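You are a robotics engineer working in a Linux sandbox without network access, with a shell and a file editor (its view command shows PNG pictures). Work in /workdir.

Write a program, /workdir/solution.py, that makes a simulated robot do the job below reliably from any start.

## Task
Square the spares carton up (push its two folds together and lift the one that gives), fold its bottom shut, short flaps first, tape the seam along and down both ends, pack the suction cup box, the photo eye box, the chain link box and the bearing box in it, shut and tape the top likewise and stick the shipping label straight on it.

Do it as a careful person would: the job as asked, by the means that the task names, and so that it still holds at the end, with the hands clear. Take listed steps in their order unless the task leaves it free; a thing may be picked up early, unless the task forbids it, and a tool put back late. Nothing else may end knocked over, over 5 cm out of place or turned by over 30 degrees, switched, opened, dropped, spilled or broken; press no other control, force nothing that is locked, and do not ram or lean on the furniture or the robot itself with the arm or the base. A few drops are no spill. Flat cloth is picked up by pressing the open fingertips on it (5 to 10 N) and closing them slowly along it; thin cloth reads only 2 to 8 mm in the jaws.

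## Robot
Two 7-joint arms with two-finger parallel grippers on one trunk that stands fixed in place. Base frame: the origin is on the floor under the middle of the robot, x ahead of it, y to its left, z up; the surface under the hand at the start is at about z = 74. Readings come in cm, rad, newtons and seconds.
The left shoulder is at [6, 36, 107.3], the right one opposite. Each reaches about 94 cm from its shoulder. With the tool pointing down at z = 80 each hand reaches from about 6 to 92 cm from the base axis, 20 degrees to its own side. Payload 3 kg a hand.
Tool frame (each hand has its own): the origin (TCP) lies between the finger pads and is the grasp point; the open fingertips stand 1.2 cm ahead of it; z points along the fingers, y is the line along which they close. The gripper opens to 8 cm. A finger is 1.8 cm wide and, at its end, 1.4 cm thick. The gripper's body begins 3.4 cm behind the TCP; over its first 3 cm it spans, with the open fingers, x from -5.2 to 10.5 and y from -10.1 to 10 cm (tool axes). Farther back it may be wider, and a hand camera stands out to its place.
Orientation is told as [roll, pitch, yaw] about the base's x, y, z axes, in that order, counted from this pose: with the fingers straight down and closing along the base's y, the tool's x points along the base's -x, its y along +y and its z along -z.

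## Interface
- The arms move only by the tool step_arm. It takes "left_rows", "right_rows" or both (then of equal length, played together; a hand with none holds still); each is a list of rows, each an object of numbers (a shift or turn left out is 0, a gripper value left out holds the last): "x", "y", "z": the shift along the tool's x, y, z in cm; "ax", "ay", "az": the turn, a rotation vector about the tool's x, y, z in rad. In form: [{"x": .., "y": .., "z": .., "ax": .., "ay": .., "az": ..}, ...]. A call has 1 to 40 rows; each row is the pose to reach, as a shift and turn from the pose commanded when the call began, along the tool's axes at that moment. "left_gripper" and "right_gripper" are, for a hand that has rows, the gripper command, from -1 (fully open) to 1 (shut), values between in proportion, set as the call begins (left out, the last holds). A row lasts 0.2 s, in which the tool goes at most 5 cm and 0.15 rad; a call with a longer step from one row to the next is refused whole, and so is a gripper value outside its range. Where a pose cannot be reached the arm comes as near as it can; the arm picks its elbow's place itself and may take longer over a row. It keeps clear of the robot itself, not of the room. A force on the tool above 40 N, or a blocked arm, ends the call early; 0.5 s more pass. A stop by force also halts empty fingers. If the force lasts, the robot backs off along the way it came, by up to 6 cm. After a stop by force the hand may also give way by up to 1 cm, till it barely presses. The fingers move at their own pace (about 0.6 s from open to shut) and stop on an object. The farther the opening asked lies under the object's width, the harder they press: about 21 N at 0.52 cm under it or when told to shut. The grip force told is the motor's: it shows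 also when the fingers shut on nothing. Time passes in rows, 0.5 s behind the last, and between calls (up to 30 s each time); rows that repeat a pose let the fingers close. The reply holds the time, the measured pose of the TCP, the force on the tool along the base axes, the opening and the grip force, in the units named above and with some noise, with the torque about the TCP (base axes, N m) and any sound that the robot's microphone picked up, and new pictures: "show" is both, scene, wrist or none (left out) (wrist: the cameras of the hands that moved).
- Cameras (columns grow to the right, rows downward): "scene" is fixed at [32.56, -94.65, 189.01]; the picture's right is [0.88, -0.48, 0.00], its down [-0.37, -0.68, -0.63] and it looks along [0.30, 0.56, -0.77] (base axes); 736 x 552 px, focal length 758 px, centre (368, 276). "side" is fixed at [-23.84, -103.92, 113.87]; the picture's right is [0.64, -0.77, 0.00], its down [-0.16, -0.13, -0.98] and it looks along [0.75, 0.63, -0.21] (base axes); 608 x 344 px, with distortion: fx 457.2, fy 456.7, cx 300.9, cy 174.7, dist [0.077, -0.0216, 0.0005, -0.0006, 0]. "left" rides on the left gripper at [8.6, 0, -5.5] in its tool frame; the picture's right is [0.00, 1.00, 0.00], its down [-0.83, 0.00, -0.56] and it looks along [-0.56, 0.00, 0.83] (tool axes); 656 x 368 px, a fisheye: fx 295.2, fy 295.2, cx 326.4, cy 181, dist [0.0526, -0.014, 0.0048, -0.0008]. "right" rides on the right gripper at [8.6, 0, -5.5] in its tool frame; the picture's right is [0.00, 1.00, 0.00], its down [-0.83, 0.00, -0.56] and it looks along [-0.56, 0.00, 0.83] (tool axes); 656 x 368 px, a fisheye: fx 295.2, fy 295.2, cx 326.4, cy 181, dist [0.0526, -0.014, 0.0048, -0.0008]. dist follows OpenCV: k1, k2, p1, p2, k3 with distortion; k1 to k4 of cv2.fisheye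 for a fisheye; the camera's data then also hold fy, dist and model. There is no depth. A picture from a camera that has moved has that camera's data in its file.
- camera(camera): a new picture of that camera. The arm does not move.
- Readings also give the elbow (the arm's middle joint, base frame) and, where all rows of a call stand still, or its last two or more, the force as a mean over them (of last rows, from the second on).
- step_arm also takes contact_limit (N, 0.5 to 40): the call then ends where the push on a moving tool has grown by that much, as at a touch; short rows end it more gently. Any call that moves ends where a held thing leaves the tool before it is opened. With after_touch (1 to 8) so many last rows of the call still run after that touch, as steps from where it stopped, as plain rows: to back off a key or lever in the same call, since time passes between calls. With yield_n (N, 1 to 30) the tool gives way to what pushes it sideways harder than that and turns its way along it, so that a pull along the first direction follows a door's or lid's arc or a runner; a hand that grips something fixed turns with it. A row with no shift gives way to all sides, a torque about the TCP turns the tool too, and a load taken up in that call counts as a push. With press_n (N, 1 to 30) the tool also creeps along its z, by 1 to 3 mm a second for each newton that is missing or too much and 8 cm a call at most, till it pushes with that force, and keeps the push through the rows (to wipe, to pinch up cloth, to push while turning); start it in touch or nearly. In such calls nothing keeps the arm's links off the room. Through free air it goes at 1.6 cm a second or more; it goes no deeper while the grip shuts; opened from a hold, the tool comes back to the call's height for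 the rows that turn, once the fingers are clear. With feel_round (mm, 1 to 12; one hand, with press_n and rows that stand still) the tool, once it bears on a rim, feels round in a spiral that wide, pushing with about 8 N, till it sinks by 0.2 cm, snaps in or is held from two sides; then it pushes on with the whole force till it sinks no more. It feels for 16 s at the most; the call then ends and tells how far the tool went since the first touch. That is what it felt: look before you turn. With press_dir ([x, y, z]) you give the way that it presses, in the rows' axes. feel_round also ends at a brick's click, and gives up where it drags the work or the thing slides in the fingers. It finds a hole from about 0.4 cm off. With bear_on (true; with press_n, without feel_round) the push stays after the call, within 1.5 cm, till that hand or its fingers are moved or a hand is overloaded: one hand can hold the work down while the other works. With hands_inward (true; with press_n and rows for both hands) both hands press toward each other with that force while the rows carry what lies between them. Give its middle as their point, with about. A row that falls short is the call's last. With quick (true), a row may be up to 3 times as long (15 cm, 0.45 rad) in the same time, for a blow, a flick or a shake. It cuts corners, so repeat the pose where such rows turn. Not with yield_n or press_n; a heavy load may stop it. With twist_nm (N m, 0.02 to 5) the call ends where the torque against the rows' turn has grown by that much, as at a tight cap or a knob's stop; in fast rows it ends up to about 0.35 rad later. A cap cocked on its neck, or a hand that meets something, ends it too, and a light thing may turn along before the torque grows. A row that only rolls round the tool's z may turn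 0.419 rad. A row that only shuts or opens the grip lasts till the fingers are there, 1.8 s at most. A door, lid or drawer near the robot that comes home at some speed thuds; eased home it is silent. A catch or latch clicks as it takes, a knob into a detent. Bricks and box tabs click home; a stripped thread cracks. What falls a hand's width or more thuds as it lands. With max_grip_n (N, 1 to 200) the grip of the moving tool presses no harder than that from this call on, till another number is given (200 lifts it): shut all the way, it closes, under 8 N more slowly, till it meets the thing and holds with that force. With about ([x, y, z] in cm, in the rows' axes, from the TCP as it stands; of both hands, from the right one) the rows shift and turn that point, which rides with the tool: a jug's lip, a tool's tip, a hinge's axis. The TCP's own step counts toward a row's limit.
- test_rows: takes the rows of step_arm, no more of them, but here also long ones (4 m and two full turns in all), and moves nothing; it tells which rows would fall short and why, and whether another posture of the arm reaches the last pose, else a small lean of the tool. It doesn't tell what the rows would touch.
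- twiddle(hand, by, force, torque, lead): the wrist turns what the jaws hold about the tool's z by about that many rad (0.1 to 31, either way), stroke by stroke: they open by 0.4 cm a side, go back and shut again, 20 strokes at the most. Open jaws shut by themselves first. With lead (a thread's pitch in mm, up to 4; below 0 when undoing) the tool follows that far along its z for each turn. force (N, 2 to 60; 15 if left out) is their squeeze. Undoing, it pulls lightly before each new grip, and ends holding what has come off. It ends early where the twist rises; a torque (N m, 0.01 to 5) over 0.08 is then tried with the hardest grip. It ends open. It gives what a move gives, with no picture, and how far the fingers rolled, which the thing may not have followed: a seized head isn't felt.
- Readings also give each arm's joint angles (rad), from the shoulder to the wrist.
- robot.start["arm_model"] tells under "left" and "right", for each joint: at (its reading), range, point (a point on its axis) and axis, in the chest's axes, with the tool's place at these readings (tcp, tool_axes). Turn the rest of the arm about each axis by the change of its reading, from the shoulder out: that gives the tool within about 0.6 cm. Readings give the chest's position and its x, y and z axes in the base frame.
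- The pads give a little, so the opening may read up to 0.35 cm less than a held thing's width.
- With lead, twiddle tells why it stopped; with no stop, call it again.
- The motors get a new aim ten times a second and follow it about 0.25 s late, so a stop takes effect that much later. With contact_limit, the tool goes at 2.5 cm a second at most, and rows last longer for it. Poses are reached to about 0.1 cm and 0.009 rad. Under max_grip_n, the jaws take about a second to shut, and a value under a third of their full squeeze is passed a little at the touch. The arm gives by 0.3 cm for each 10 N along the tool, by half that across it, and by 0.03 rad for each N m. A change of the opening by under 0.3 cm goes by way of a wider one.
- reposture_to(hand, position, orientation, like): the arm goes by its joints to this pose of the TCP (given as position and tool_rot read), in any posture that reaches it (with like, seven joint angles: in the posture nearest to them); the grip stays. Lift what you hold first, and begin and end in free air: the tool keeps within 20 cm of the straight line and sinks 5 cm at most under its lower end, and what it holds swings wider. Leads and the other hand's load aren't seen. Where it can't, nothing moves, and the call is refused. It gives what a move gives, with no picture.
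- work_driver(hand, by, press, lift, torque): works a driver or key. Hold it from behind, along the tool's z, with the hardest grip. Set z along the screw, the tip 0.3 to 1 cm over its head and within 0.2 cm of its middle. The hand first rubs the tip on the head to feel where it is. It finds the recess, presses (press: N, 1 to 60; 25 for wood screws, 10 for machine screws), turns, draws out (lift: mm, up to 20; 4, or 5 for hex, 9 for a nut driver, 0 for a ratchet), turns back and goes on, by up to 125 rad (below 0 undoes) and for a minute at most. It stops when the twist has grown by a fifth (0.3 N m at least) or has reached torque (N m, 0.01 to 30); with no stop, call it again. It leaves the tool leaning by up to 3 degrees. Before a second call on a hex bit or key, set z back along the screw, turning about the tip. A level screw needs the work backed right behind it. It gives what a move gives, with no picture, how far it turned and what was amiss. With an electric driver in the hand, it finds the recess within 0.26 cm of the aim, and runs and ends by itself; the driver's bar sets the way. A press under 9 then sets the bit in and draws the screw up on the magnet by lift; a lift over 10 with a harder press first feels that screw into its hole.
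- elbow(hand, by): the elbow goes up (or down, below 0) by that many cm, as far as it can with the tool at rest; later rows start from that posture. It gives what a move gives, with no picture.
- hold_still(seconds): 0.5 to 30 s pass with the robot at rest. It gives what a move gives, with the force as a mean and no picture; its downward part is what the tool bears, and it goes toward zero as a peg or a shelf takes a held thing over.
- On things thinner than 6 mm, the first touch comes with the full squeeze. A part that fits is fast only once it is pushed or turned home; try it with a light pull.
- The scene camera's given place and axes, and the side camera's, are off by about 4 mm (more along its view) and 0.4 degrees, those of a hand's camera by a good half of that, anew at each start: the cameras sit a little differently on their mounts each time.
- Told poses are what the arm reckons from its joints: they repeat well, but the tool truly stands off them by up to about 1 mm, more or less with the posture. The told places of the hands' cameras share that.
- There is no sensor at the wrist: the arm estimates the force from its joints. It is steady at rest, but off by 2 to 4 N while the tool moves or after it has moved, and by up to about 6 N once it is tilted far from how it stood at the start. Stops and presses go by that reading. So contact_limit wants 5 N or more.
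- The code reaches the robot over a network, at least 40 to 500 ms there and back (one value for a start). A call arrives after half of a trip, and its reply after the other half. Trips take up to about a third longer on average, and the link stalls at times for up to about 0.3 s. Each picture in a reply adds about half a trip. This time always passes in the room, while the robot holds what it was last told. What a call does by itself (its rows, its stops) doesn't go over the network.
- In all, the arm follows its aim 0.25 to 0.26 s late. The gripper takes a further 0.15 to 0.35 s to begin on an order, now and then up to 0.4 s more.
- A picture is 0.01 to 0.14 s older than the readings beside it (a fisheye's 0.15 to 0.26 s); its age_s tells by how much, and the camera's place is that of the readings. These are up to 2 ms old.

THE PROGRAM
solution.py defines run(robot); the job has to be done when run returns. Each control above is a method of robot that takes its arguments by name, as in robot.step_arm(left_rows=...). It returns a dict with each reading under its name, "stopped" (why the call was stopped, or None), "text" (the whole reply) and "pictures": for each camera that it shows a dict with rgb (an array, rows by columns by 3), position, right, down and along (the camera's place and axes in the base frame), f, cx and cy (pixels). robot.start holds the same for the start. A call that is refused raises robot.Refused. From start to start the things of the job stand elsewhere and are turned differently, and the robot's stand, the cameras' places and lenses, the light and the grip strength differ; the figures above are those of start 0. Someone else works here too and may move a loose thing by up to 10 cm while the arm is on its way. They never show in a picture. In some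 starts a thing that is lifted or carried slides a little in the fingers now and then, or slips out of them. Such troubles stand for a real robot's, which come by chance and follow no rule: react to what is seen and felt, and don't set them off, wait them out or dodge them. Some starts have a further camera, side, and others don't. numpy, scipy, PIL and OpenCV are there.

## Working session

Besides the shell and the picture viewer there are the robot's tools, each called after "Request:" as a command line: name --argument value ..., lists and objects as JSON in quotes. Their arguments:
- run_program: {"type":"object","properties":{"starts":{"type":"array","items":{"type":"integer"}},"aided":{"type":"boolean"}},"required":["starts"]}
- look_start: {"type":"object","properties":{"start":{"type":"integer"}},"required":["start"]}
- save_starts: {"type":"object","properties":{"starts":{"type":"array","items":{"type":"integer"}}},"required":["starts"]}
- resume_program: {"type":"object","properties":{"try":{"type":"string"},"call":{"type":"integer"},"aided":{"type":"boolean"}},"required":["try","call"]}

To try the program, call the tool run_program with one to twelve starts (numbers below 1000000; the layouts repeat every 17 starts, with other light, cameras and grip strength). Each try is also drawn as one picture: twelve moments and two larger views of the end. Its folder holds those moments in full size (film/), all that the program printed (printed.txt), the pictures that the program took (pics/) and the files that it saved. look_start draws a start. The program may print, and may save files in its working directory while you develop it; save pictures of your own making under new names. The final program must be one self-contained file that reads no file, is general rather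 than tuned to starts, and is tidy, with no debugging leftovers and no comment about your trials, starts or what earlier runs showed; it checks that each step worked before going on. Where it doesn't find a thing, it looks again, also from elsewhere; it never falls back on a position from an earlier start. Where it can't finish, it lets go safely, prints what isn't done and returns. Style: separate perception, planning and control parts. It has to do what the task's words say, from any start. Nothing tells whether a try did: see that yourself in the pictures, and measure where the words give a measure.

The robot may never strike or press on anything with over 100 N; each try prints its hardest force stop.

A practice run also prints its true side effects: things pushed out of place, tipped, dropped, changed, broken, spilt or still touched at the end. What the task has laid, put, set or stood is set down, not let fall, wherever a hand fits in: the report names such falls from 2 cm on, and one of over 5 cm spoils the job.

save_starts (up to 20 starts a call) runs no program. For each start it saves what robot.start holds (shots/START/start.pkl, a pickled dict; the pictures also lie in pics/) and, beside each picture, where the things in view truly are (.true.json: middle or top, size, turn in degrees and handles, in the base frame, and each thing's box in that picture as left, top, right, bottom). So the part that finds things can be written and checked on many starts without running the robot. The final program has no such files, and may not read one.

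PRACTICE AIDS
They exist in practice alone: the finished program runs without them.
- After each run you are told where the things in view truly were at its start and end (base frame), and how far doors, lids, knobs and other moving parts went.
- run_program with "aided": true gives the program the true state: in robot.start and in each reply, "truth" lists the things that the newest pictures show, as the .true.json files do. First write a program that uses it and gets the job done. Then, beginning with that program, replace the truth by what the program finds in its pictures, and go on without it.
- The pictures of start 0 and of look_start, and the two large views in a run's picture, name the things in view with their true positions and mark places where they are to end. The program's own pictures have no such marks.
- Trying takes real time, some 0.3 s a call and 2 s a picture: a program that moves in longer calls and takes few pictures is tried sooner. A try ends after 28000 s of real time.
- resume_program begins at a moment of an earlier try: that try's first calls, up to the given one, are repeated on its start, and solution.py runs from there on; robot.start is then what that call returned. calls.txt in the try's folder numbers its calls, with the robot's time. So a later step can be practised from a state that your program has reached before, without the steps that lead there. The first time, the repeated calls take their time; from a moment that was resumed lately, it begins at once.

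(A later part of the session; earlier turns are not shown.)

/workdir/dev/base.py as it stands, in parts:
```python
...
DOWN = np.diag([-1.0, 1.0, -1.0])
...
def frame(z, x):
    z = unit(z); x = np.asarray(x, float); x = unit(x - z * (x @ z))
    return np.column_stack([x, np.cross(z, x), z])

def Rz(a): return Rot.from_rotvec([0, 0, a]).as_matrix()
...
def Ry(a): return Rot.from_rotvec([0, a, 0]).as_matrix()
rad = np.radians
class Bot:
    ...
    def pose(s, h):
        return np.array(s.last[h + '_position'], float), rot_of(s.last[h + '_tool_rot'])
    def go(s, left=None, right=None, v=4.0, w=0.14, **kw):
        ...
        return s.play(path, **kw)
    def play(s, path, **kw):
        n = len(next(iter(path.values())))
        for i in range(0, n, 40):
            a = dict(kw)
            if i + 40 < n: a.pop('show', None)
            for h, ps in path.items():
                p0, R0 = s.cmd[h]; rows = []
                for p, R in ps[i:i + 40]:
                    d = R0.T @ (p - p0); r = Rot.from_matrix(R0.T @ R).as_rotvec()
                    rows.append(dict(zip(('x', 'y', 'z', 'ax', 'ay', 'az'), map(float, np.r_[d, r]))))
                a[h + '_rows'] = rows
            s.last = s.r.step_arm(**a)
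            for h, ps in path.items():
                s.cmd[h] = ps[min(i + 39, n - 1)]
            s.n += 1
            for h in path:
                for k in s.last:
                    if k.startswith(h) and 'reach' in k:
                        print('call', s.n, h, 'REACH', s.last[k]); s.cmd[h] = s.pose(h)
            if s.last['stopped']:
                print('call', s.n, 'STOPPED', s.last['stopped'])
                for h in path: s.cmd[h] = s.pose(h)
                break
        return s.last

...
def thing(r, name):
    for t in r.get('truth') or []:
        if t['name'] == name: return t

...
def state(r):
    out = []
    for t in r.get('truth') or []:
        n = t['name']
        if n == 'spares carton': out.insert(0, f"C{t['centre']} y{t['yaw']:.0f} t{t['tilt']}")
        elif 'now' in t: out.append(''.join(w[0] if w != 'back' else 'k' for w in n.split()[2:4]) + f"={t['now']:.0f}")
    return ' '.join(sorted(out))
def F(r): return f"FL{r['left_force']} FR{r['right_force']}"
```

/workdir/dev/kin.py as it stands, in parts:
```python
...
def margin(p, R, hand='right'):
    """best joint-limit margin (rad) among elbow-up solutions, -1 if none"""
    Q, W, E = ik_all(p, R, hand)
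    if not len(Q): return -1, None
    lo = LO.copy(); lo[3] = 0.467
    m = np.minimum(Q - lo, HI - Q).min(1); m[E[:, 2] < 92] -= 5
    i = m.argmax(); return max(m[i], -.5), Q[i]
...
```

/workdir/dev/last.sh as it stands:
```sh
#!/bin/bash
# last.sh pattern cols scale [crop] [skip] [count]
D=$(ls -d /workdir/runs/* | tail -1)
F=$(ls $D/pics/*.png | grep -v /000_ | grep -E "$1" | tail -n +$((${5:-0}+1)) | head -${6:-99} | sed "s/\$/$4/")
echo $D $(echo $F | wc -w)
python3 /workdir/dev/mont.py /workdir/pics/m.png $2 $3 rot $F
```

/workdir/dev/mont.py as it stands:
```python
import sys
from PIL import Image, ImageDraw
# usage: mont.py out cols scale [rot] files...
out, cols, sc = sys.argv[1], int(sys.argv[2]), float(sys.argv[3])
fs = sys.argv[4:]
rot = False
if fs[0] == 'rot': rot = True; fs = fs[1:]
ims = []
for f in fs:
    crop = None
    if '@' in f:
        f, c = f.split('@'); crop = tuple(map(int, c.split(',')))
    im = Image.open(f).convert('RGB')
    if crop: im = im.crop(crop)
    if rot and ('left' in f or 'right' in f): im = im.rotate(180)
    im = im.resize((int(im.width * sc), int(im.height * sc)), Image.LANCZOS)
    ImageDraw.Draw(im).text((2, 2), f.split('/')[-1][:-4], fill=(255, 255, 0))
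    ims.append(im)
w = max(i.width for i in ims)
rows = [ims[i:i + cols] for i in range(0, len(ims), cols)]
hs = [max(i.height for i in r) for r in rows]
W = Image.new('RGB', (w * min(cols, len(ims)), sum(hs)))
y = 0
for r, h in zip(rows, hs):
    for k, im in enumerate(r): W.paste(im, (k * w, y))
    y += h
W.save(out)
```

View /workdir/pics/m.png

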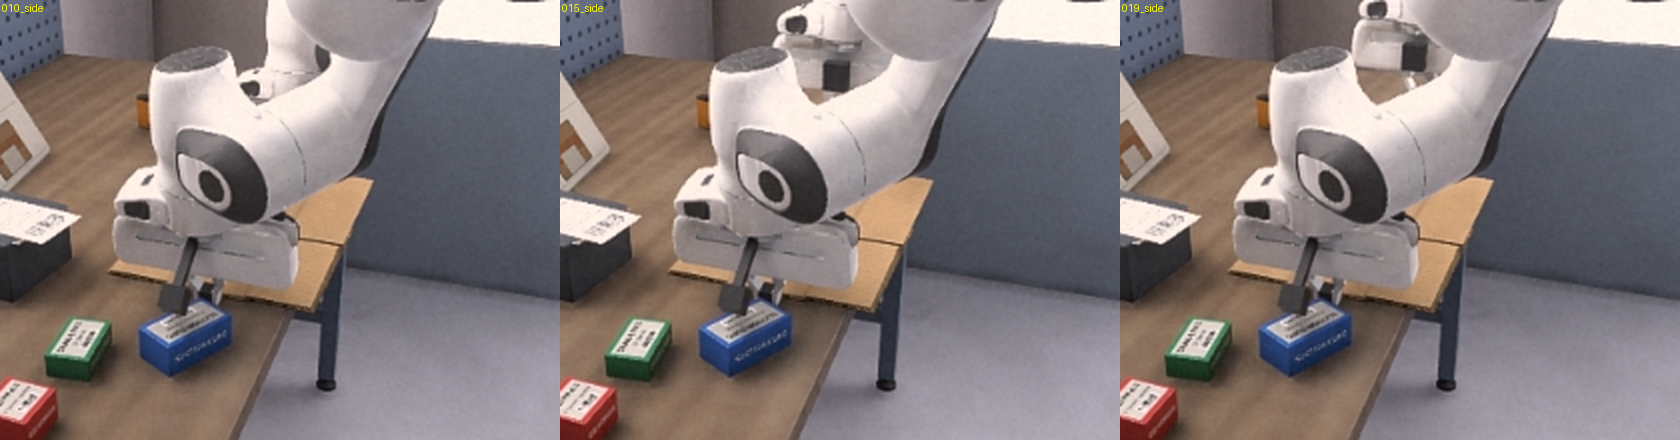

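```bash
cd /workdir && python3 - <<'EOF'
s=open('dev/base.py').read()
a=s.index('    def play(s, path'); e=s.index('CT = np')
s=s[:a]+'''    def guess(s, h):
        p, R = s.pose(h); f = R.T @ s.last[h + '_force']
        s.cmd[h] = (p - R @ (f * [.015, .015, .03]), s.cmd[h][1] if Rot.from_matrix(R.T @ s.cmd[h][1]).magnitude() < .03 else R); s.lost[h] = True
    def play(s, path, **kw):
        n = len(next(iter(path.values())))
        for i in range(0, n, 40):
            a = dict(kw)
            if i + 40 < n: a.pop('show', None)
            for h, ps in path.items():
                p0, R0 = s.cmd[h]; rows = []
                for p, R in ps[i:i + 40]:
                    d = R0.T @ (p - p0); r = Rot.from_matrix(R0.T @ R).as_rotvec()
                    rows.append(dict(zip(('x', 'y', 'z', 'ax', 'ay', 'az'), map(float, np.r_[d, r]))))
                a[h + '_rows'] = rows
            s.last = s.r.step_arm(**a)
            for h, ps in path.items():
                s.cmd[h] = ps[min(i + 39, n - 1)]
                far = [s.last[k] for k in s.last if k.startswith(h) and 'reach' in k]
                if far: print(s.last['clock'], h, 'REACH', far)
                if far or s.last['stopped'] or 'press_n' in kw or 'yield_n' in kw: s.guess(h)
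                elif s.lost[h] and np.linalg.norm(s.last[h + '_force']) < 6.5:
                    s.cmd[h] = s.pose(h); s.lost[h] = False
            for k in s.last:
                if 'sound' in k or 'heard' in k: print(s.last['clock'], k, s.last[k])
            if s.last['stopped']:
                print(s.last['clock'], 'STOPPED', s.last['stopped'][:110])
                break
        return s.last
    def hold(s, h, n=2, **kw):
        return s.play({k: [s.cmd[k]] * n for k in (('left', 'right') if h == 'both' else (h,))}, **kw)

'''+s[e:]
s=s.replace("        s.n = 0\n","        s.lost = {'left': False, 'right': False}\n")
open('dev/base.py','w').write(s)
EOF
cat dev/base.py > solution.py; cat >> solution.py <<'EOF'

def run(robot):
    b = Bot(robot); log = []
    t = thing(robot.start, 'spares carton')
    c = np.array(t['centre'][:2] + [74.]); Y = Rz(rad(t['yaw'] + 90))
    P = lambda *v: c + Y @ v
    b.go(right=(P(0, -7.5, 4), Y @ Rz(rad(90)) @ DOWN))
    r = b.hold('right', 10, press_n=12); h = b.cmd['right'][0][2] - 74
    c = np.array([63, -14, 74.]); Y = np.eye(3); RR = Rz(rad(90)) @ DOWN
    r = b.go(right=(P(0, -7.5, h), RR), v=.7, w=.04, press_n=12); print(F(r), r['right_position'])
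    r = b.go(right=(P(0, -7.5, 12), RR), show='wrist'); print(state(r))
    t = thing(r, 'spares carton')
    c = np.array(t['centre'][:2] + [74.]); Y = Rz(rad(t['yaw'] + 90))
    RL = Y @ Rz(rad(-90)) @ Ry(rad(-10)) @ DOWN
    RR = Y @ RR
    b.go(left=(P(0, 13.5, 12), RL), right=(P(0, -28.5, 12), RR), left_gripper=1, right_gripper=1)
    r = b.go(left=(P(0, 12.3, 1.5), RL), right=(P(0, -27.8, 1.5), RR), v=2); print(F(r), r['left_position'], r['right_position'])
    r = b.go(right=(P(0, -25.5, 1.5), RR), v=.1, contact_limit=6); print(F(r), r['left_position'], r['right_position'])
    p0 = b.cmd['right'][0]; a0 = 2
    for a1 in (8, 20, 45, 60):
        path = [(p0 + Y @ [0, 14.7 * (1 - np.cos(rad(a))) + .1, 14.7 * (np.sin(rad(a)) - np.sin(rad(2))) * (1 - .15 * a / 90)], RR) for a in np.linspace(a0, a1, 9)[int(a0>2):]]
        a0 = a1
        r = b.play({'right': path}, show='scene'); print(a1, F(r), state(r))
    r = b.go(right=(b.cmd['right'][0] + Y @ [0, -10, 0], RR), v=1, show='scene'); print(F(r), state(r))
    r = robot.hold_still(seconds=5)
    r = robot.camera(camera='side'); print(state(r))
EOF
```

```text
(no output)
```

Request:
run_program --starts '[11]' --aided true

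```text
start 11: the program ran to its end; ended at 37 s after 14 calls; force stops 0; side effects: none; picture: runs/008_start11/film.png
truly, at the start (base frame, cm): spares carton middle [65.8, -13.3, 74.2], turned -81.0 degrees; suction cup box middle [63.2, 10.0, 75.8], turned 8.0 degrees; spares carton inside top [61.4, -14.0, 81.8], turned -81.0 degrees; photo eye box middle [76.2, 8.7, 75.5], turned 68.0 degrees; chain link box middle [61.4, 20.9, 75.3], turned 42.0 degrees; bearing box middle [90.1, -10.8, 75.7], turned 54.0 degrees; shipping label middle [88.7, 12.9, 81.5], turned -115.0 degrees; spares carton back bottom flap middle [59.4, -29.5, 75.1], turned to 0.0 degrees (shut 90.0, open 0.0); spares carton right bottom flap middle [60.3, -32.9, 74.4], turned to -0.0 degrees (shut 90.0, open 0.0); spares carton back wall middle [68.1, -28.1, 75.1], turned to 178.0 degrees (shut 90.0, open 0.0); spares carton right wall middle [68.7, -31.5, 74.4], turned to 2.0 degrees (shut 90.0, open 0.0); spares carton front bottom flap middle [57.0, -14.6, 74.2], turned to 0.0 degrees (shut 90.0, open 0.0); spares carton back top flap middle [76.9, -26.7, 75.1], turned to 0.0 degrees (shut 90.0, open 0.0); spares carton right top flap middle [77.1, -30.2, 74.4], turned to -0.0 degrees (shut 90.0, open 0.0); spares carton left bottom flap middle [56.9, -11.1, 74.8], turned to 0.0 degrees (shut 90.0, open 0.0); spares carton left wall middle [65.2, -9.8, 74.8], turned to 2.0 degrees (shut 90.0, open 0.0)
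truly, at the end (base frame, cm): spares carton middle [63.0, -13.5, 74.2], turned -89.0 degrees; suction cup box middle [63.2, 10.0, 75.8], turned 8.0 degrees; spares carton inside top [58.6, -13.6, 81.8], turned -89.0 degrees; photo eye box middle [76.2, 8.7, 75.5], turned 68.0 degrees; chain link box middle [61.4, 20.9, 75.3], turned 42.0 degrees; bearing box middle [90.1, -10.8, 75.7], turned 54.0 degrees; shipping label middle [88.7, 12.9, 81.5], turned -115.0 degrees; spares carton left wall middle [62.9, -9.7, 76.5], turned to 14.9 degrees (shut 90.0, open 0.0); spares carton left top flap middle [71.4, -9.5, 76.5], turned to 0.0 degrees (shut 90.0, open 0.0); spares carton left bottom flap middle [54.4, -9.9, 76.5], turned to 0.0 degrees (shut 90.0, open 0.0); spares carton front top flap middle [71.9, -13.3, 74.2], turned to 0.2 degrees (shut 90.0, open 0.0); spares carton right wall middle [63.4, -31.8, 76.1], turned to 14.9 degrees (shut 90.0, open 0.0); spares carton front bottom flap middle [54.1, -13.7, 74.2], turned to 0.3 degrees (shut 90.0, open 0.0); spares carton back wall middle [63.4, -28.0, 78.4], turned to 165.1 degrees (shut 90.0, open 0.0); spares carton right bottom flap middle [55.0, -32.0, 76.1], turned to 0.0 degrees (shut 90.0, open 0.0); spares carton right top flap middle [71.9, -31.6, 76.1], turned to -0.0 degrees (shut 90.0, open 0.0)
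truly, parts that move: spares carton back bottom flap turns from 90 (shut) to 0 (open) degrees: 0 at the start, 0 to 0 on the way, 0 at the end; spares carton right bottom flap turns from 90 (shut) to 0 (open) degrees: -0 at the start, -0 to -0 on the way, 0 at the end; spares carton back wall turns from 90 (shut) to 0 (open) degrees: 178 at the start, 125.2 to 178 on the way, 165.1 at the end; spares carton right wall turns from 90 (shut) to 0 (open) degrees: 2 at the start, 2 to 54.8 on the way, 14.9 at the end; spares carton front bottom flap turns from 90 (shut) to 0 (open) degrees: 0 at the start, 0 to 0.3 on the way, 0.3 at the end; spares carton back top flap turns from 90 (shut) to 0 (open) degrees: 0 at the start, 0 to 0 on the way, 0 at the end; spares carton right top flap turns from 90 (shut) to 0 (open) degrees: -0 at the start, -0 to -0 on the way, -0 at the end; spares carton left bottom flap turns from 90 (shut) to 0 (open) degrees: 0 at the start, 0 to 0 on the way, 0 at the end
FL[0.1, 0.7, 0.6] FR[5.6, 2.5, 14.2] [63.31, -21.46, 76.46]
C[63.0, -13.9, 74.2] y-89 t0 fb=0 ft=0 kb=0 kt=0 kw=178 lb=0 lw=2 rb=0 rw=2
FL[0.1, 2.0, -0.6] FR[-0.8, -1.3, 0.3] [62.85, -1.54, 75.54] [63.52, -41.72, 75.6]
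19.2 STOPPED stopped in row 23 (right hand): the force on the tool changed by as much as was asked; the commanded pose now 
FL[1.5, 1.6, -1.1] FR[1.2, -0.5, -1.8] [62.87, -1.3, 75.47] [63.5, -40.04, 75.64]
8 FL[-1.2, 3.9, -0.2] FR[0.0, -2.2, -1.2] C[63.0, -13.1, 74.5] y-89 t1 ft=0 kt=0 kw=178 lb=0 lt=0 lw=2 rb=0 rt=-0 rw=2
20 FL[-0.5, 8.6, -0.3] FR[-0.9, -9.2, -1.6] C[63.0, -12.8, 75.3] y-89 t6 ft=0 kt=0 kw=178 lb=0 lt=0 lw=2 rb=0 rt=-0 rw=2
45 FL[0.1, 11.3, -2.1] FR[-2.0, -13.7, 6.7] C[63.0, -12.9, 74.2] y-89 t0 kb=0 kt=0 kw=140 lb=0 lt=0 lw=40 rb=0 rt=-0 rw=40
60 FL[1.0, 13.3, -1.8] FR[-3.9, -18.2, 19.4] C[63.0, -12.8, 74.2] y-89 t0 kb=0 kt=0 kw=125 lb=0 lt=0 lw=55 rb=0 rt=-0 rw=55
FL[1.0, -0.1, -1.3] FR[-2.5, 1.5, -1.8] C[63.0, -13.5, 74.2] y-89 t0 fb=0 ft=0 kw=165 lb=0 lt=0 lw=15 rb=0 rt=-0 rw=15
C[63.0, -13.5, 74.2] y-89 t0 fb=0 ft=0 kw=165 lb=0 lt=0 lw=15 rb=0 rt=-0 rw=15
```

```bash
cd /workdir; dev/last.sh 'side|scene' 3 0.7
```

```text
/workdir/runs/008_start11 6
```

View /workdir/pics/m.png

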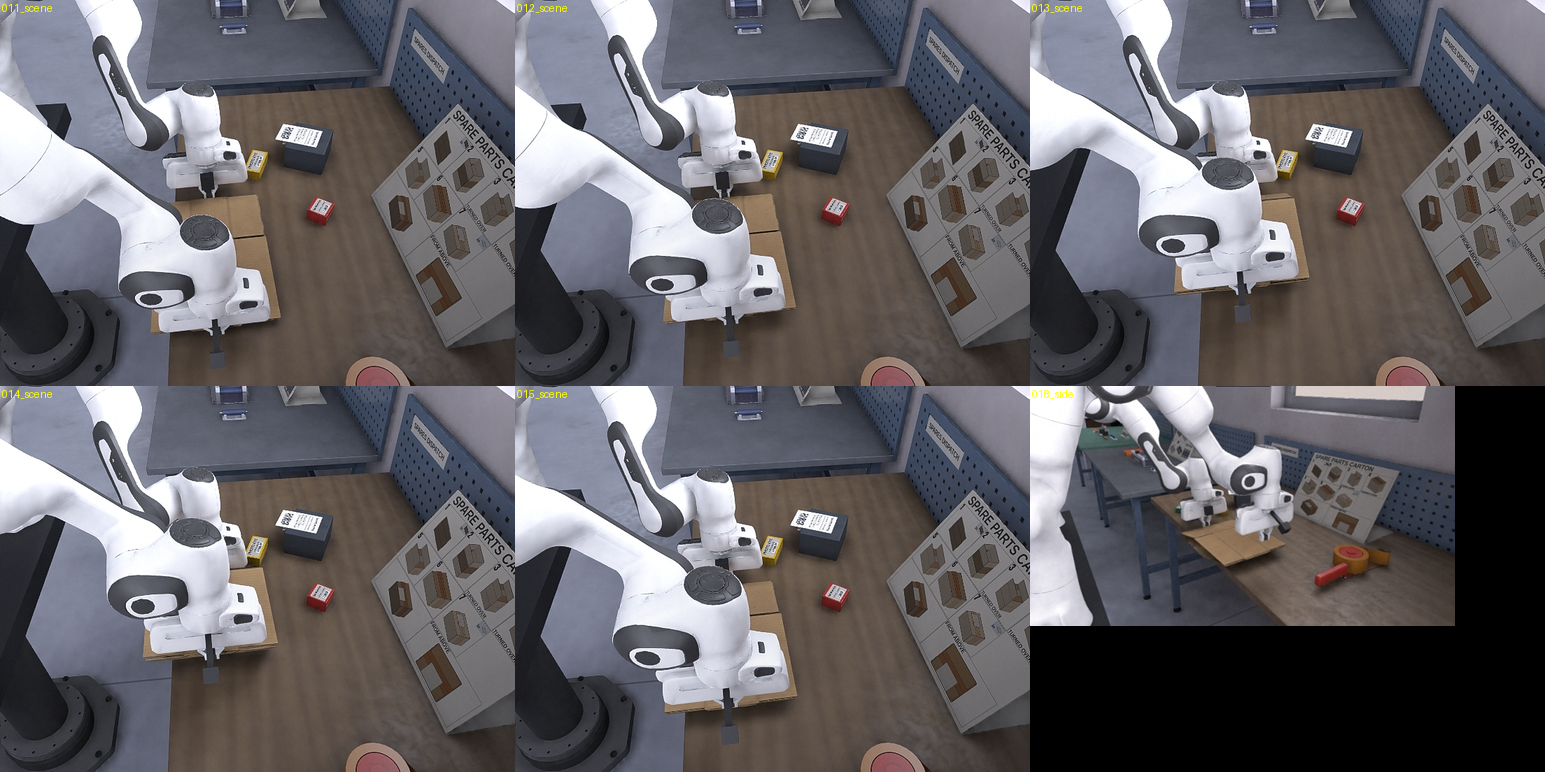

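```bash
cd /workdir
cat > dev/exp1.py <<'EOF'

def square(b, robot):
    t = thing(robot.start, 'spares carton')
    c = np.array(t['centre'][:2] + [74.]); Y = Rz(rad(t['yaw'] + 90))
    P = lambda *v: c + Y @ v
    b.go(right=(P(0, -7.5, 4), Y @ Rz(rad(90)) @ DOWN))
    r = b.hold('right', 10, press_n=12); h = b.cmd['right'][0][2] - 74
    c = np.array([63, -14, 74.]); Y = np.eye(3); RR = Rz(rad(90)) @ DOWN
    r = b.go(right=(P(0, -7.5, h), RR), v=.7, w=.04, press_n=12)
    r = b.go(right=(P(0, -7.5, 12), RR), show='wrist'); print(state(r))
    t = thing(r, 'spares carton')
    c = np.array(t['centre'][:2] + [74.]); Y = Rz(rad(t['yaw'] + 90))
    RL = lambda t: Y @ Rz(rad(-90)) @ Ry(rad(-t)) @ DOWN
    RR = Y @ RR
    b.go(left=(P(0, 13.5, 12), RL(10)), right=(P(0, -28.5, 12), RR), left_gripper=0, right_gripper=0)
    r = b.go(left=(P(0, 12.3, 1.5), RL(10)), right=(P(0, -27.5, 1.5), RR), v=2)
    r = b.go(right=(P(0, -25.5, 1.5), RR), v=.1, contact_limit=6); print(F(r), r['left_position'], r['right_position'])
    p0 = b.cmd['right'][0]; a0 = 2
    for a1 in (10, 25, 60):
        path = [(p0 + Y @ [0, 14.7 * (1 - np.cos(rad(a))) + np.interp(a, [15, 40], [.5, -.2]), 14.7 * (np.sin(rad(a)) - np.sin(rad(2)))], RR) for a in np.linspace(a0, a1, 9)[int(a0>2):]]
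        a0 = a1
        r = b.play({'right': path}, show='wrist'); print(a1, F(r), state(r))
    r = b.go(right=(b.cmd['right'][0] + Y @ [0, 4, 0], RR), v=1, show='wrist'); print(F(r), state(r))
    r = b.go(right=(b.cmd['right'][0] + Y @ [0, -14, 0], RR), v=1, show='wrist'); print(F(r), state(r))
    b.go(left=(P(0, 15, 22), RL(10)), right=(P(0, -28.5, 22), RR))
    return r

def pinch(c, C, th, fl, back=0, rr=6.2):
    d = np.array([np.cos(th), np.sin(th), 0]); n = np.array([np.sin(th), -np.cos(th), 0]); out = {}
    for h, s in (('left', -1), ('right', 1)):
        f = np.array([0, 0, np.cos(fl)]) + s * n * np.sin(fl)
        out[h] = (c + C @ (np.array([s * 10.85, 0, 4.65]) + (rr + back) * f), frame(-C @ f, -C @ d))
    return out
def sweep(b, fn, n, **kw):
    ps = [fn(k / n) for k in range(1, n + 1)]
    return b.play({h: [p[h] for p in ps] for h in ps[0]}, **kw)
def mix(a, b, t): return a + (b - a) * t

def stand(b, r):
    t = thing(r, 'spares carton'); w = thing(r, 'spares carton back wall'); th = rad(180 - w['now'])
    Y = Rz(rad(t['yaw'] + 90)); c = (np.array(t['centre']) + w['centre']) / 2
    C0 = np.column_stack([[0, -1, 0], [0, 0, 1], [-1, 0, 0]]); C = Y @ C0
    r = b.go(**pinch(c + [0, 0, 12], C, th, 0, 8), left_gripper=-.5, right_gripper=-.5)
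    r = b.go(**pinch(c, C, th, 0, 5), v=2)
    r = b.go(**pinch(c, C, th, 0, 0), v=1, show='both'); print(F(r), state(r), r['left_joint angles'], r['right_joint angles'])
    r = b.hold('both', 4, left_gripper=1, right_gripper=1); print(F(r), r['left_finger_gap'], r['right_finger_gap'])
    c1 = np.array([c[0], c[1], 90.]); fl = rad(15)
    r = sweep(b, lambda t: pinch(mix(c, c1, t), C, th, fl * t), 10)
    r = sweep(b, lambda t: pinch(c1, C, mix(th, rad(130), t), fl), 20, show='both'); print(F(r), state(r), r['left_moment'], r['right_moment'])
    r = sweep(b, lambda t: pinch(c1, C, mix(rad(130), rad(90), t), fl), 8, show='both'); print(F(r), state(r), r['left_moment'], r['right_moment'])
    c2 = np.array([64, -15, 90.])
    r = sweep(b, lambda t: pinch(mix(c1, c2, t), Ry(rad(90) * t) @ C0, rad(90), fl), 16, show='both'); print(F(r), state(r))
    C = Ry(rad(90)) @ C0; c3 = np.array([64, -15, 86.7])
    r = b.go(**pinch(c3, C, rad(90), fl), v=.7); print(F(r))
    r = b.hold('both', 4, left_gripper=-.5, right_gripper=-.5)
    r = b.go(**pinch(c3, C, rad(90), fl, 8), v=1.5, show='both'); print(F(r), state(r))
    return r
EOF
cat dev/base.py dev/exp1.py > solution.py; cat >> solution.py <<'EOF'
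def run(robot):
    b = Bot(robot)
    r = square(b, robot)
    r = stand(b, r)
EOF
cd dev; python3 - <<'EOF'
from kin import *
exec(open('exp1.py').read())
C0 = np.column_stack([[0, -1, 0], [0, 0, 1], [-1, 0, 0]])
np.set_printoptions(precision=2,suppress=True)
for c,C,th,fl,bk in (([63,-20,78],C0,35,0,5),([63,-20,90],C0,130,15,0),([64,-15,86.7],Ry(rad(90))@C0,90,15,0),([64,-15,86.7],Ry(rad(90))@C0,90,15,8)):
    for h,(p,R) in pinch(np.array(c),C,rad(th),rad(fl),bk).items(): print(h,margin(p,R,h))
EOF
```

```text
left (np.float64(0.40208714757381125), array([ 0.43,  1.07,  0.67,  2.06, -2.46,  1.87,  1.67]))
right (np.float64(0.3835675504322187), array([ 1.77,  1.32, -0.73,  2.65, -2.11,  1.09, -1.29]))
left (np.float64(0.8113334584622134), array([ 1.79,  0.9 , -0.81,  2.13, -2.05,  1.07, -2.41]))
right (np.float64(0.0867672024412256), array([-1.68,  1.02,  1.3 ,  2.76,  2.78,  0.85,  1.56]))
left (np.float64(1.2327186415414104), array([0.3 , 0.5 , 0.29, 1.7 , 0.12, 0.83, 0.47]))
right (np.float64(1.0390424217068244), array([ 1.23,  0.64, -1.3 ,  2.  ,  0.97,  1.19, -0.51]))
left (np.float64(1.2011335594427863), array([-0.01,  0.43,  0.61,  1.67, -0.02,  0.98,  0.55]))
right (np.float64(1.110622447029258), array([ 1.3 ,  0.62, -1.48,  1.92,  0.9 ,  1.35, -0.48]))
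```

Request:
run_program --starts '[11]' --aided true

```text
start 11: the program crashed; ended at 53 s after 20 calls; force stops 2, the hardest at 48 N; side effects: spares carton left bottom is still touched; spares carton back bottom is still touched; spares carton right bottom is still touched; spares carton front bottom is still touched; picture: runs/009_start11/film.png
truly, at the start (base frame, cm): spares carton middle [65.8, -13.3, 74.2], turned -81.0 degrees; suction cup box middle [63.2, 10.0, 75.8], turned 8.0 degrees; spares carton inside top [61.4, -14.0, 81.8], turned -81.0 degrees; photo eye box middle [76.2, 8.7, 75.5], turned 68.0 degrees; chain link box middle [61.4, 20.9, 75.3], turned 42.0 degrees; bearing box middle [90.1, -10.8, 75.7], turned 54.0 degrees; shipping label middle [88.7, 12.9, 81.5], turned -115.0 degrees; spares carton back bottom flap middle [59.4, -29.5, 75.1], turned to 0.0 degrees (shut 90.0, open 0.0); spares carton right bottom flap middle [60.3, -32.9, 74.4], turned to -0.0 degrees (shut 90.0, open 0.0); spares carton back wall middle [68.1, -28.1, 75.1], turned to 178.0 degrees (shut 90.0, open 0.0); spares carton right wall middle [68.7, -31.5, 74.4], turned to 2.0 degrees (shut 90.0, open 0.0); spares carton front bottom flap middle [57.0, -14.6, 74.2], turned to 0.0 degrees (shut 90.0, open 0.0); spares carton back top flap middle [76.9, -26.7, 75.1], turned to 0.0 degrees (shut 90.0, open 0.0); spares carton right top flap middle [77.1, -30.2, 74.4], turned to -0.0 degrees (shut 90.0, open 0.0); spares carton left bottom flap middle [56.9, -11.1, 74.8], turned to 0.0 degrees (shut 90.0, open 0.0); spares carton left wall middle [65.2, -9.8, 74.8], turned to 2.0 degrees (shut 90.0, open 0.0)
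truly, at the end (base frame, cm): spares carton middle [62.9, -12.0, 87.8], turned -86.0 degrees; suction cup box middle [63.2, 10.0, 75.8], turned 8.0 degrees; spares carton inside top [58.6, -11.5, 95.6], turned -86.0 degrees; photo eye box middle [76.2, 8.7, 75.5], turned 68.0 degrees; chain link box middle [61.4, 20.9, 75.3], turned 42.0 degrees; bearing box middle [90.1, -10.8, 75.7], turned 54.0 degrees; shipping label middle [88.7, 12.9, 81.5], turned -115.0 degrees; spares carton right bottom flap middle [55.5, -30.9, 89.9], turned to -2.7 degrees (shut 90.0, open 0.0); spares carton left bottom flap middle [54.2, -8.9, 88.4], turned to -0.5 degrees (shut 90.0, open 0.0); spares carton back bottom flap middle [55.0, -27.3, 90.2], turned to 3.4 degrees (shut 90.0, open 0.0); spares carton front bottom flap middle [54.0, -12.5, 88.2], turned to 0.9 degrees (shut 90.0, open 0.0); spares carton left wall middle [62.7, -8.4, 88.2], turned to 2.0 degrees (shut 90.0, open 0.0); spares carton right wall middle [64.0, -30.4, 89.8], turned to 2.0 degrees (shut 90.0, open 0.0); spares carton back wall middle [63.8, -26.8, 90.1], turned to 178.0 degrees (shut 90.0, open 0.0); spares carton left top flap middle [71.1, -7.9, 87.9], turned to 0.1 degrees (shut 90.0, open 0.0); spares carton right top flap middle [72.5, -29.8, 89.6], turned to 0.0 degrees (shut 90.0, open 0.0)
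truly, parts that move: spares carton back bottom flap turns from 90 (shut) to 0 (open) degrees: 0 at the start, 0 to 3.4 on the way, 3.4 at the end; spares carton right bottom flap turns from 90 (shut) to 0 (open) degrees: -0 at the start, -2.7 to -0 on the way, -2.7 at the end; spares carton back wall turns from 90 (shut) to 0 (open) degrees: 178 at the start, 177.9 to 178 on the way, 178 at the end; spares carton right wall turns from 90 (shut) to 0 (open) degrees: 2 at the start, 2 to 2.1 on the way, 2 at the end; spares carton front bottom flap turns from 90 (shut) to 0 (open) degrees: 0 at the start, 0 to 1.4 on the way, 0.9 at the end; spares carton back top flap turns from 90 (shut) to 0 (open) degrees: 0 at the start, 0 to 0.4 on the way, 0.4 at the end; spares carton right top flap turns from 90 (shut) to 0 (open) degrees: -0 at the start, -0 to -0 on the way, 0 at the end; spares carton left bottom flap turns from 90 (shut) to 0 (open) degrees: 0 at the start, -1 to 0.5 on the way, -0.5 at the end
OPPED stopped in row 20 (right hand): the force on the tool changed by as much as was asked; the commanded pose now 
FL[1.4, 0.9, -0.4] FR[0.8, -0.2, -0.6] [63.08, -1.25, 75.45] [64.34, -40.02, 75.63]
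10 FL[-1.5, 6.7, -0.5] FR[0.4, -6.6, -1.6] C[63.3, -12.9, 74.7] y-88 t3 ft=0 kt=0 kw=178 lb=0 lt=0 lw=2 rb=0 rt=-0 rw=2
25 FL[-0.4, 10.9, 1.3] FR[-0.8, -12.3, -0.1] C[63.3, -12.6, 75.8] y-88 t9 ft=0 kt=0 kw=178 lb=0 lt=0 lw=2 rb=0 rt=-0 rw=2
24.9 STOPPED stopped in row 8 (right hand): the force on the tool passed its limit at 48 N (the readings are from after the
60 FL[-0.7, 0.9, -0.7] FR[-1.0, -0.7, -1.5] C[63.3, -12.0, 74.2] y-88 t0 fb=0 ft=0 kw=178 lb=0 lt=0 lw=2 rb=-0 rt=-0 rw=2
FL[1.0, 2.5, -1.6] FR[-1.1, -0.7, -0.9] C[63.3, -12.0, 74.2] y-88 t0 fb=0 ft=0 kw=178 lb=0 lt=0 lw=2 rb=-0 rt=-0 rw=2
FL[1.2, 0.8, -0.6] FR[-0.1, 0.4, -1.6] C[63.3, -12.0, 74.2] y-88 t0 fb=0 ft=0 kw=178 lb=0 lt=0 lw=2 rb=-0 rt=-0 rw=2
FL[1.9, -0.3, -1.8] FR[-9.7, -1.5, 0.8] C[63.3, -12.0, 74.2] y-88 t0 fb=0 kb=0 kw=178 lb=0 lt=0 lw=2 rb=-0 rt=-0 rw=2 [1.316, 1.035, -0.309, 1.855, -1.883, 1.227, 1.424] [-0.906, 1.122, 0.585, 2.552, 2.585, 1.637, -2.279]
FL[-0.9, 0.9, 0.0] FR[-11.1, -2.2, 0.6] 0.88 0.94
52.5 STOPPED stopped in row 12 (left hand): the force on the tool passed its limit at 43 N (the readings are from after the
FL[0.2, -0.3, -10.2] FR[-1.8, 1.7, 7.0] C[62.8, -12.1, 87.8] y-86 t6 fb=1 kb=3 kw=178 lb=-0 lt=0 lw=2 rb=-3 rt=0 rw=2 [0.9, -1.06, -0.24] [1.35, 0.75, -0.43]
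Traceback (most recent call last):
  File "solution.py", line 190, in run
    r = stand(b, r)
  File "solution.py", line 179, in stand
    r = sweep(b, lambda t: pinch(c1, C, mix(rad(130), rad(90), t), fl), 8, show='both'); print(F(r), state(r), r['left_moment'], r['right_moment'])
  File "solution.py", line 165, in sweep
    return b.play({h: [p[h] for p in ps] for h in ps[0]}, **kw)
           ~~~~~~^^^^^^^^^^^^^^^^^^^^^^^^^^^^^^^^^^^^^^^^^^^^^^
  File "solution.py", line 57, in play
    s.last = s.r.step_arm(**a)
             ~~~~~~~~~~~~^^^^^
Refused: row 1 steps farther than a row can; nothing moved
```

```bash
cd /workdir; dev/last.sh 'side|scene' 3 0.7
```

```text
/workdir/runs/009_start11 2
```

View /workdir/pics/m.png

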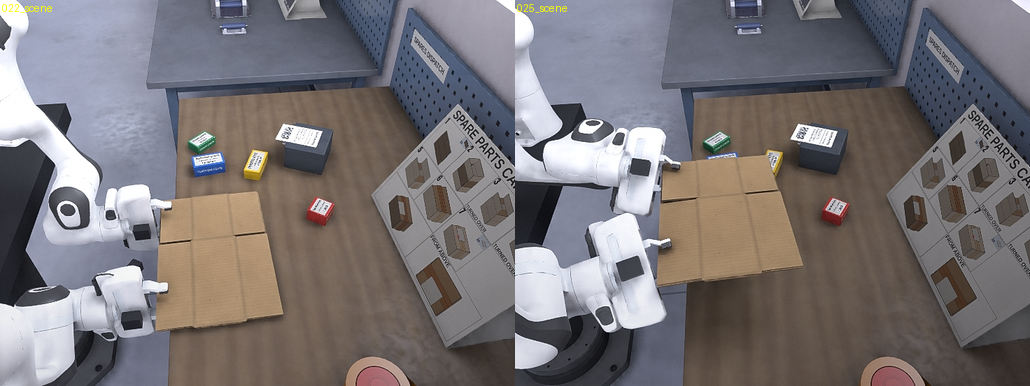

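```bash
cd /workdir && cat dev/base.py dev/exp1.py > solution.py; cat >> solution.py <<'EOF'
def run(robot):
    b = Bot(robot)
    r = robot.start
    for tl, tr, zc, f in ((0, 0, .2, 12), (0, 0, .2, 24), (8, -8, .2, 12), (8, -8, .2, 24), (8, 15, 1.0, 8), (8, 15, 1.0, 16)):
        t = thing(r, 'spares carton')
        c = np.array(t['centre'][:2] + [74.]); Y = Rz(rad(t['yaw'] + 90))
        P = lambda *v: c + Y @ v
        RL = Y @ Rz(rad(-90)) @ Ry(rad(-tl)) @ DOWN; RR = Y @ Rz(rad(90)) @ Ry(rad(-tr)) @ DOWN
        cor = np.array([-.9, 0, 1.2])
        L = lambda y, z: (P(0, y, z) - RL @ cor, RL); R = lambda y, z: (P(0, y, z) - RR @ cor, RR)
        b.go(left=L(11.4, 4), right=R(-26.6, 4), left_gripper=.5, right_gripper=.5)
        b.cmd = {h: (b.pose(h)[0], b.cmd[h][1]) for h in b.cmd}
        b.go(left=L(11.3, .06 + 1.8 * np.sin(rad(tl))), right=R(-26.4, zc), v=1)
        pd = [float(v) for v in RR.T @ Y @ [0, 1, 0]]
        r = b.hold('right', 10, press_n=f, press_dir=pd, show='wrist')
        short = lambda r: ' '.join(w for w in state(r).split() if w[0] == 't' or w[:2] == 'kw')
        print('---', tl, tr, zc, f, [round((b.pose(h)[0] + b.pose(h)[1] @ cor)[2], 2) for h in b.cmd], F(r), short(r))
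        for k in range(2):
            r = b.go(right=(b.cmd['right'][0] + [0, 0, 1.2], RR), v=.15, press_n=f, press_dir=pd, show='wrist'); print(F(r), short(r))
        b.go(right=(b.cmd['right'][0] + Y @ [0, -2, -1], RR), v=1)
        r = b.go(left=L(12.4, 4), right=R(-27.6, 5), show='wrist'); print(short(r))
EOF
```

```text
(no output)
```

Request:
run_program --starts '[11]' --aided true

```text
start 11: the program ran to its end; ended at 75 s after 42 calls; force stops 1, the hardest at 40 N; side effects: none; picture: runs/010_start11/film.png
truly, at the start (base frame, cm): spares carton middle [65.8, -13.3, 74.2], turned -81.0 degrees; suction cup box middle [63.2, 10.0, 75.8], turned 8.0 degrees; spares carton inside top [61.4, -14.0, 81.8], turned -81.0 degrees; photo eye box middle [76.2, 8.7, 75.5], turned 68.0 degrees; chain link box middle [61.4, 20.9, 75.3], turned 42.0 degrees; bearing box middle [90.1, -10.8, 75.7], turned 54.0 degrees; shipping label middle [88.7, 12.9, 81.5], turned -115.0 degrees; spares carton back bottom flap middle [59.4, -29.5, 75.1], turned to 0.0 degrees (shut 90.0, open 0.0); spares carton right bottom flap middle [60.3, -32.9, 74.4], turned to -0.0 degrees (shut 90.0, open 0.0); spares carton back wall middle [68.1, -28.1, 75.1], turned to 178.0 degrees (shut 90.0, open 0.0); spares carton right wall middle [68.7, -31.5, 74.4], turned to 2.0 degrees (shut 90.0, open 0.0); spares carton front bottom flap middle [57.0, -14.6, 74.2], turned to 0.0 degrees (shut 90.0, open 0.0); spares carton back top flap middle [76.9, -26.7, 75.1], turned to 0.0 degrees (shut 90.0, open 0.0); spares carton right top flap middle [77.1, -30.2, 74.4], turned to -0.0 degrees (shut 90.0, open 0.0); spares carton left bottom flap middle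 [56.9, -11.1, 74.8], turned to 0.0 degrees (shut 90.0, open 0.0); spares carton left wall middle [65.2, -9.8, 74.8], turned to 2.0 degrees (shut 90.0, open 0.0)
truly, at the end (base frame, cm): spares carton middle [65.2, -9.8, 74.2], turned -81.0 degrees; suction cup box middle [63.2, 10.0, 75.8], turned 8.0 degrees; spares carton inside top [60.8, -10.5, 81.8], turned -81.0 degrees; photo eye box middle [76.2, 8.7, 75.5], turned 68.0 degrees; chain link box middle [61.4, 20.9, 75.3], turned 42.0 degrees; bearing box middle [90.1, -10.8, 75.7], turned 54.0 degrees; shipping label middle [88.7, 12.9, 81.5], turned -115.0 degrees; spares carton left wall middle [64.7, -6.4, 74.8], turned to 2.0 degrees (shut 90.0, open 0.0); spares carton right wall middle [68.1, -28.1, 74.4], turned to 2.0 degrees (shut 90.0, open 0.0); spares carton left top flap middle [73.1, -5.1, 74.8], turned to 0.0 degrees (shut 90.0, open 0.0); spares carton left bottom flap middle [56.3, -7.7, 74.8], turned to 0.1 degrees (shut 90.0, open 0.0); spares carton right bottom flap middle [59.7, -29.4, 74.4], turned to -0.0 degrees (shut 90.0, open 0.0); spares carton right top flap middle [76.5, -26.8, 74.4], turned to 0.0 degrees (shut 90.0, open 0.0); spares carton back wall middle [67.6, -24.7, 75.1], turned to 178.0 degrees (shut 90.0, open 0.0); spares carton front top flap middle [74.0, -8.5, 74.2], turned to 0.1 degrees (shut 90.0, open 0.0); spares carton front bottom flap middle [56.5, -11.2, 74.2], turned to 0.1 degrees (shut 90.0, open 0.0)
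truly, parts that move: spares carton back bottom flap turns from 90 (shut) to 0 (open) degrees: 0 at the start, 0 to 0.2 on the way, 0.2 at the end; spares carton right bottom flap turns from 90 (shut) to 0 (open) degrees: -0 at the start, -0 to -0 on the way, -0 at the end; spares carton back wall turns from 90 (shut) to 0 (open) degrees: 178 at the start, 168 to 178 on the way, 178 at the end; spares carton right wall turns from 90 (shut) to 0 (open) degrees: 2 at the start, 2 to 12 on the way, 2 at the end; spares carton front bottom flap turns from 90 (shut) to 0 (open) degrees: 0 at the start, 0 to 0.1 on the way, 0.1 at the end; spares carton back top flap turns from 90 (shut) to 0 (open) degrees: 0 at the start, 0 to 0.2 on the way, 0.2 at the end; spares carton right top flap turns from 90 (shut) to 0 (open) degrees: -0 at the start, -0.1 to -0 on the way, 0 at the end; spares carton left bottom flap turns from 90 (shut) to 0 (open) degrees: 0 at the start, 0 to 0.1 on the way, 0.1 at the end
--- 0 0 0.2 12 [np.float64(74.04), np.float64(74.21)] FL[-0.7, 10.3, 1.4] FR[0.1, -11.2, -3.0] t0 kw=178
FL[-2.2, 12.1, 2.5] FR[1.1, -11.6, -1.7] t2 kw=178
FL[-2.0, 12.6, 1.9] FR[2.1, -10.9, -2.7] t4 kw=178
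t0 kw=178
--- 0 0 0.2 24 [np.float64(74.03), np.float64(74.25)] FL[-3.0, 21.1, 4.2] FR[5.1, -22.3, -1.5] t0 kw=178
FL[-5.6, 22.2, 6.1] FR[3.8, -22.0, 0.4] t0 kw=173
FL[-5.4, 22.2, 5.6] FR[2.5, -21.9, 0.7] t0 kw=168
t0 kw=178
--- 8 -8 0.2 12 [np.float64(74.24), np.float64(74.23)] FL[-2.4, 10.5, 1.1] FR[1.7, -11.2, -1.7] t0 kw=178
FL[-2.4, 11.3, 0.5] FR[1.7, -11.4, -1.0] t2 kw=178
FL[-2.5, 12.0, 1.4] FR[0.8, -12.9, 0.2] t4 kw=178
t0 kw=178
--- 8 -8 0.2 24 [np.float64(74.22), np.float64(74.18)] FL[-4.1, 19.4, 2.7] FR[4.0, -21.9, -0.6] t0 kw=178
FL[-2.5, 19.8, 3.6] FR[4.5, -22.6, -0.2] t0 kw=173
FL[-2.3, 20.4, 3.0] FR[4.0, -21.9, 0.6] t0 kw=168
49.4 STOPPED stopped in row 3 (left hand): the force on the tool passed its limit at 40 N (the readings are from after the 
t0 kw=178
--- 8 15 1.0 8 [np.float64(74.24), np.float64(75.07)] FL[-2.2, 7.0, -1.2] FR[1.4, -6.6, -1.8] t0 kw=178
FL[-1.2, 7.1, 0.4] FR[1.0, -7.6, -2.3] t2 kw=178
FL[-0.1, 7.1, -0.5] FR[1.2, -7.5, -0.7] t4 kw=178
t0 kw=178
--- 8 15 1.0 16 [np.float64(74.23), np.float64(75.06)] FL[-2.6, 11.6, 0.9] FR[2.1, -12.8, -0.2] t0 kw=178
FL[-2.4, 14.3, 0.9] FR[2.0, -14.1, 1.0] t0 kw=173
FL[-2.6, 15.2, 1.4] FR[3.1, -14.9, 1.7] t0 kw=168
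t0 kw=178
```

```bash
cd /workdir
python3 - <<'EOF'
s=open('dev/base.py').read()
s=s.replace("""                print(s.last['clock'], 'STOPPED', s.last['stopped'][:110])
                break""","""                print(s.last['clock'], 'STOPPED', s.last['stopped'][:110])
                if 'contact_limit' not in kw:
                    print(state(s.r.camera(camera='scene'))); s.r.camera(camera='side'); raise SystemExit
                break""")
s+='''
def snap(b, cam='scene', tag=''):
    r = b.r.camera(camera=cam); print(tag, F(b.last), state(r)); return r
'''
open('dev/base.py','w').write(s)
s=open('dev/exp1.py').read()
a=s.index("    b.go(left=(P(0, 13.5, 12), RL(10))"); e=s.index("def pinch")
s=s[:a]+'''    cor = np.array([-.9, 0, 1.2])
    L = lambda y, z, t=0: (P(0, y, z) - RL(t) @ cor, RL(t)); R = lambda y, z: (P(0, y, z) - RR @ cor, RR)
    b.go(left=L(12, 10), right=R(-27, 10), left_gripper=.3, right_gripper=.3)
    b.go(left=L(11.5, .3, 6), right=R(-26.6, .25), v=1.5)
    pd = [float(v) for v in RR.T @ Y @ [0, 1, 0]]
    r = b.hold('right', 8, press_n=10, press_dir=pd)
    r = b.hold('right', 5, press_n=26, press_dir=pd); p1 = b.pose('right')[0]
    r = b.go(right=(b.cmd['right'][0] + [0, 0, 2.5], RR), v=.2, press_n=26, press_dir=pd)
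    r = b.go(right=(b.cmd['right'][0] + [0, 0, 3.5], RR), v=.25, press_n=10, press_dir=pd); print(F(r), b.pose('right')[0] - p1)
    y0 = (Y.T @ (b.pose('right')[0] + RR @ cor - c))[1] + 15 * np.cos(rad(26))
    def arc(t):
        a = rad(mix(26, 82, t))
        return dict(right=R(y0 - 15 * np.cos(a) - min(1, 5 * t) * .3, 15 * np.sin(a) - .35 - 1.8 * t), left=L(11.5, .3 + 1.5 * t, 6 + 22 * min(1, 1.2 * t)))
    r = sweep(b, arc, 24, show='scene'); print(F(r), state(r))
    def back(t):
        a = rad(mix(82, 36, t)); return dict(right=R(y0 - 15 * np.cos(a) - .3 - t, 15 * np.sin(a) - 2.15 + t))
    r = sweep(b, back, 12)
    r = b.go(left=L(15, 20, 10), right=R(-28.5, 20), show='scene'); print(F(r), state(r))
    return r

'''+s[e:]
s=s.replace("show='both'","show='scene'")
open('dev/exp1.py','w').write(s)
EOF
cat dev/base.py dev/exp1.py > solution.py; cat >> solution.py <<'EOF'
def run(robot):
    b = Bot(robot)
    r = square(b, robot)
    r = stand(b, r)
    snap(b, 'side'); snap(b, 'left'); snap(b, 'right')
EOF
```

```text
(no output)
```

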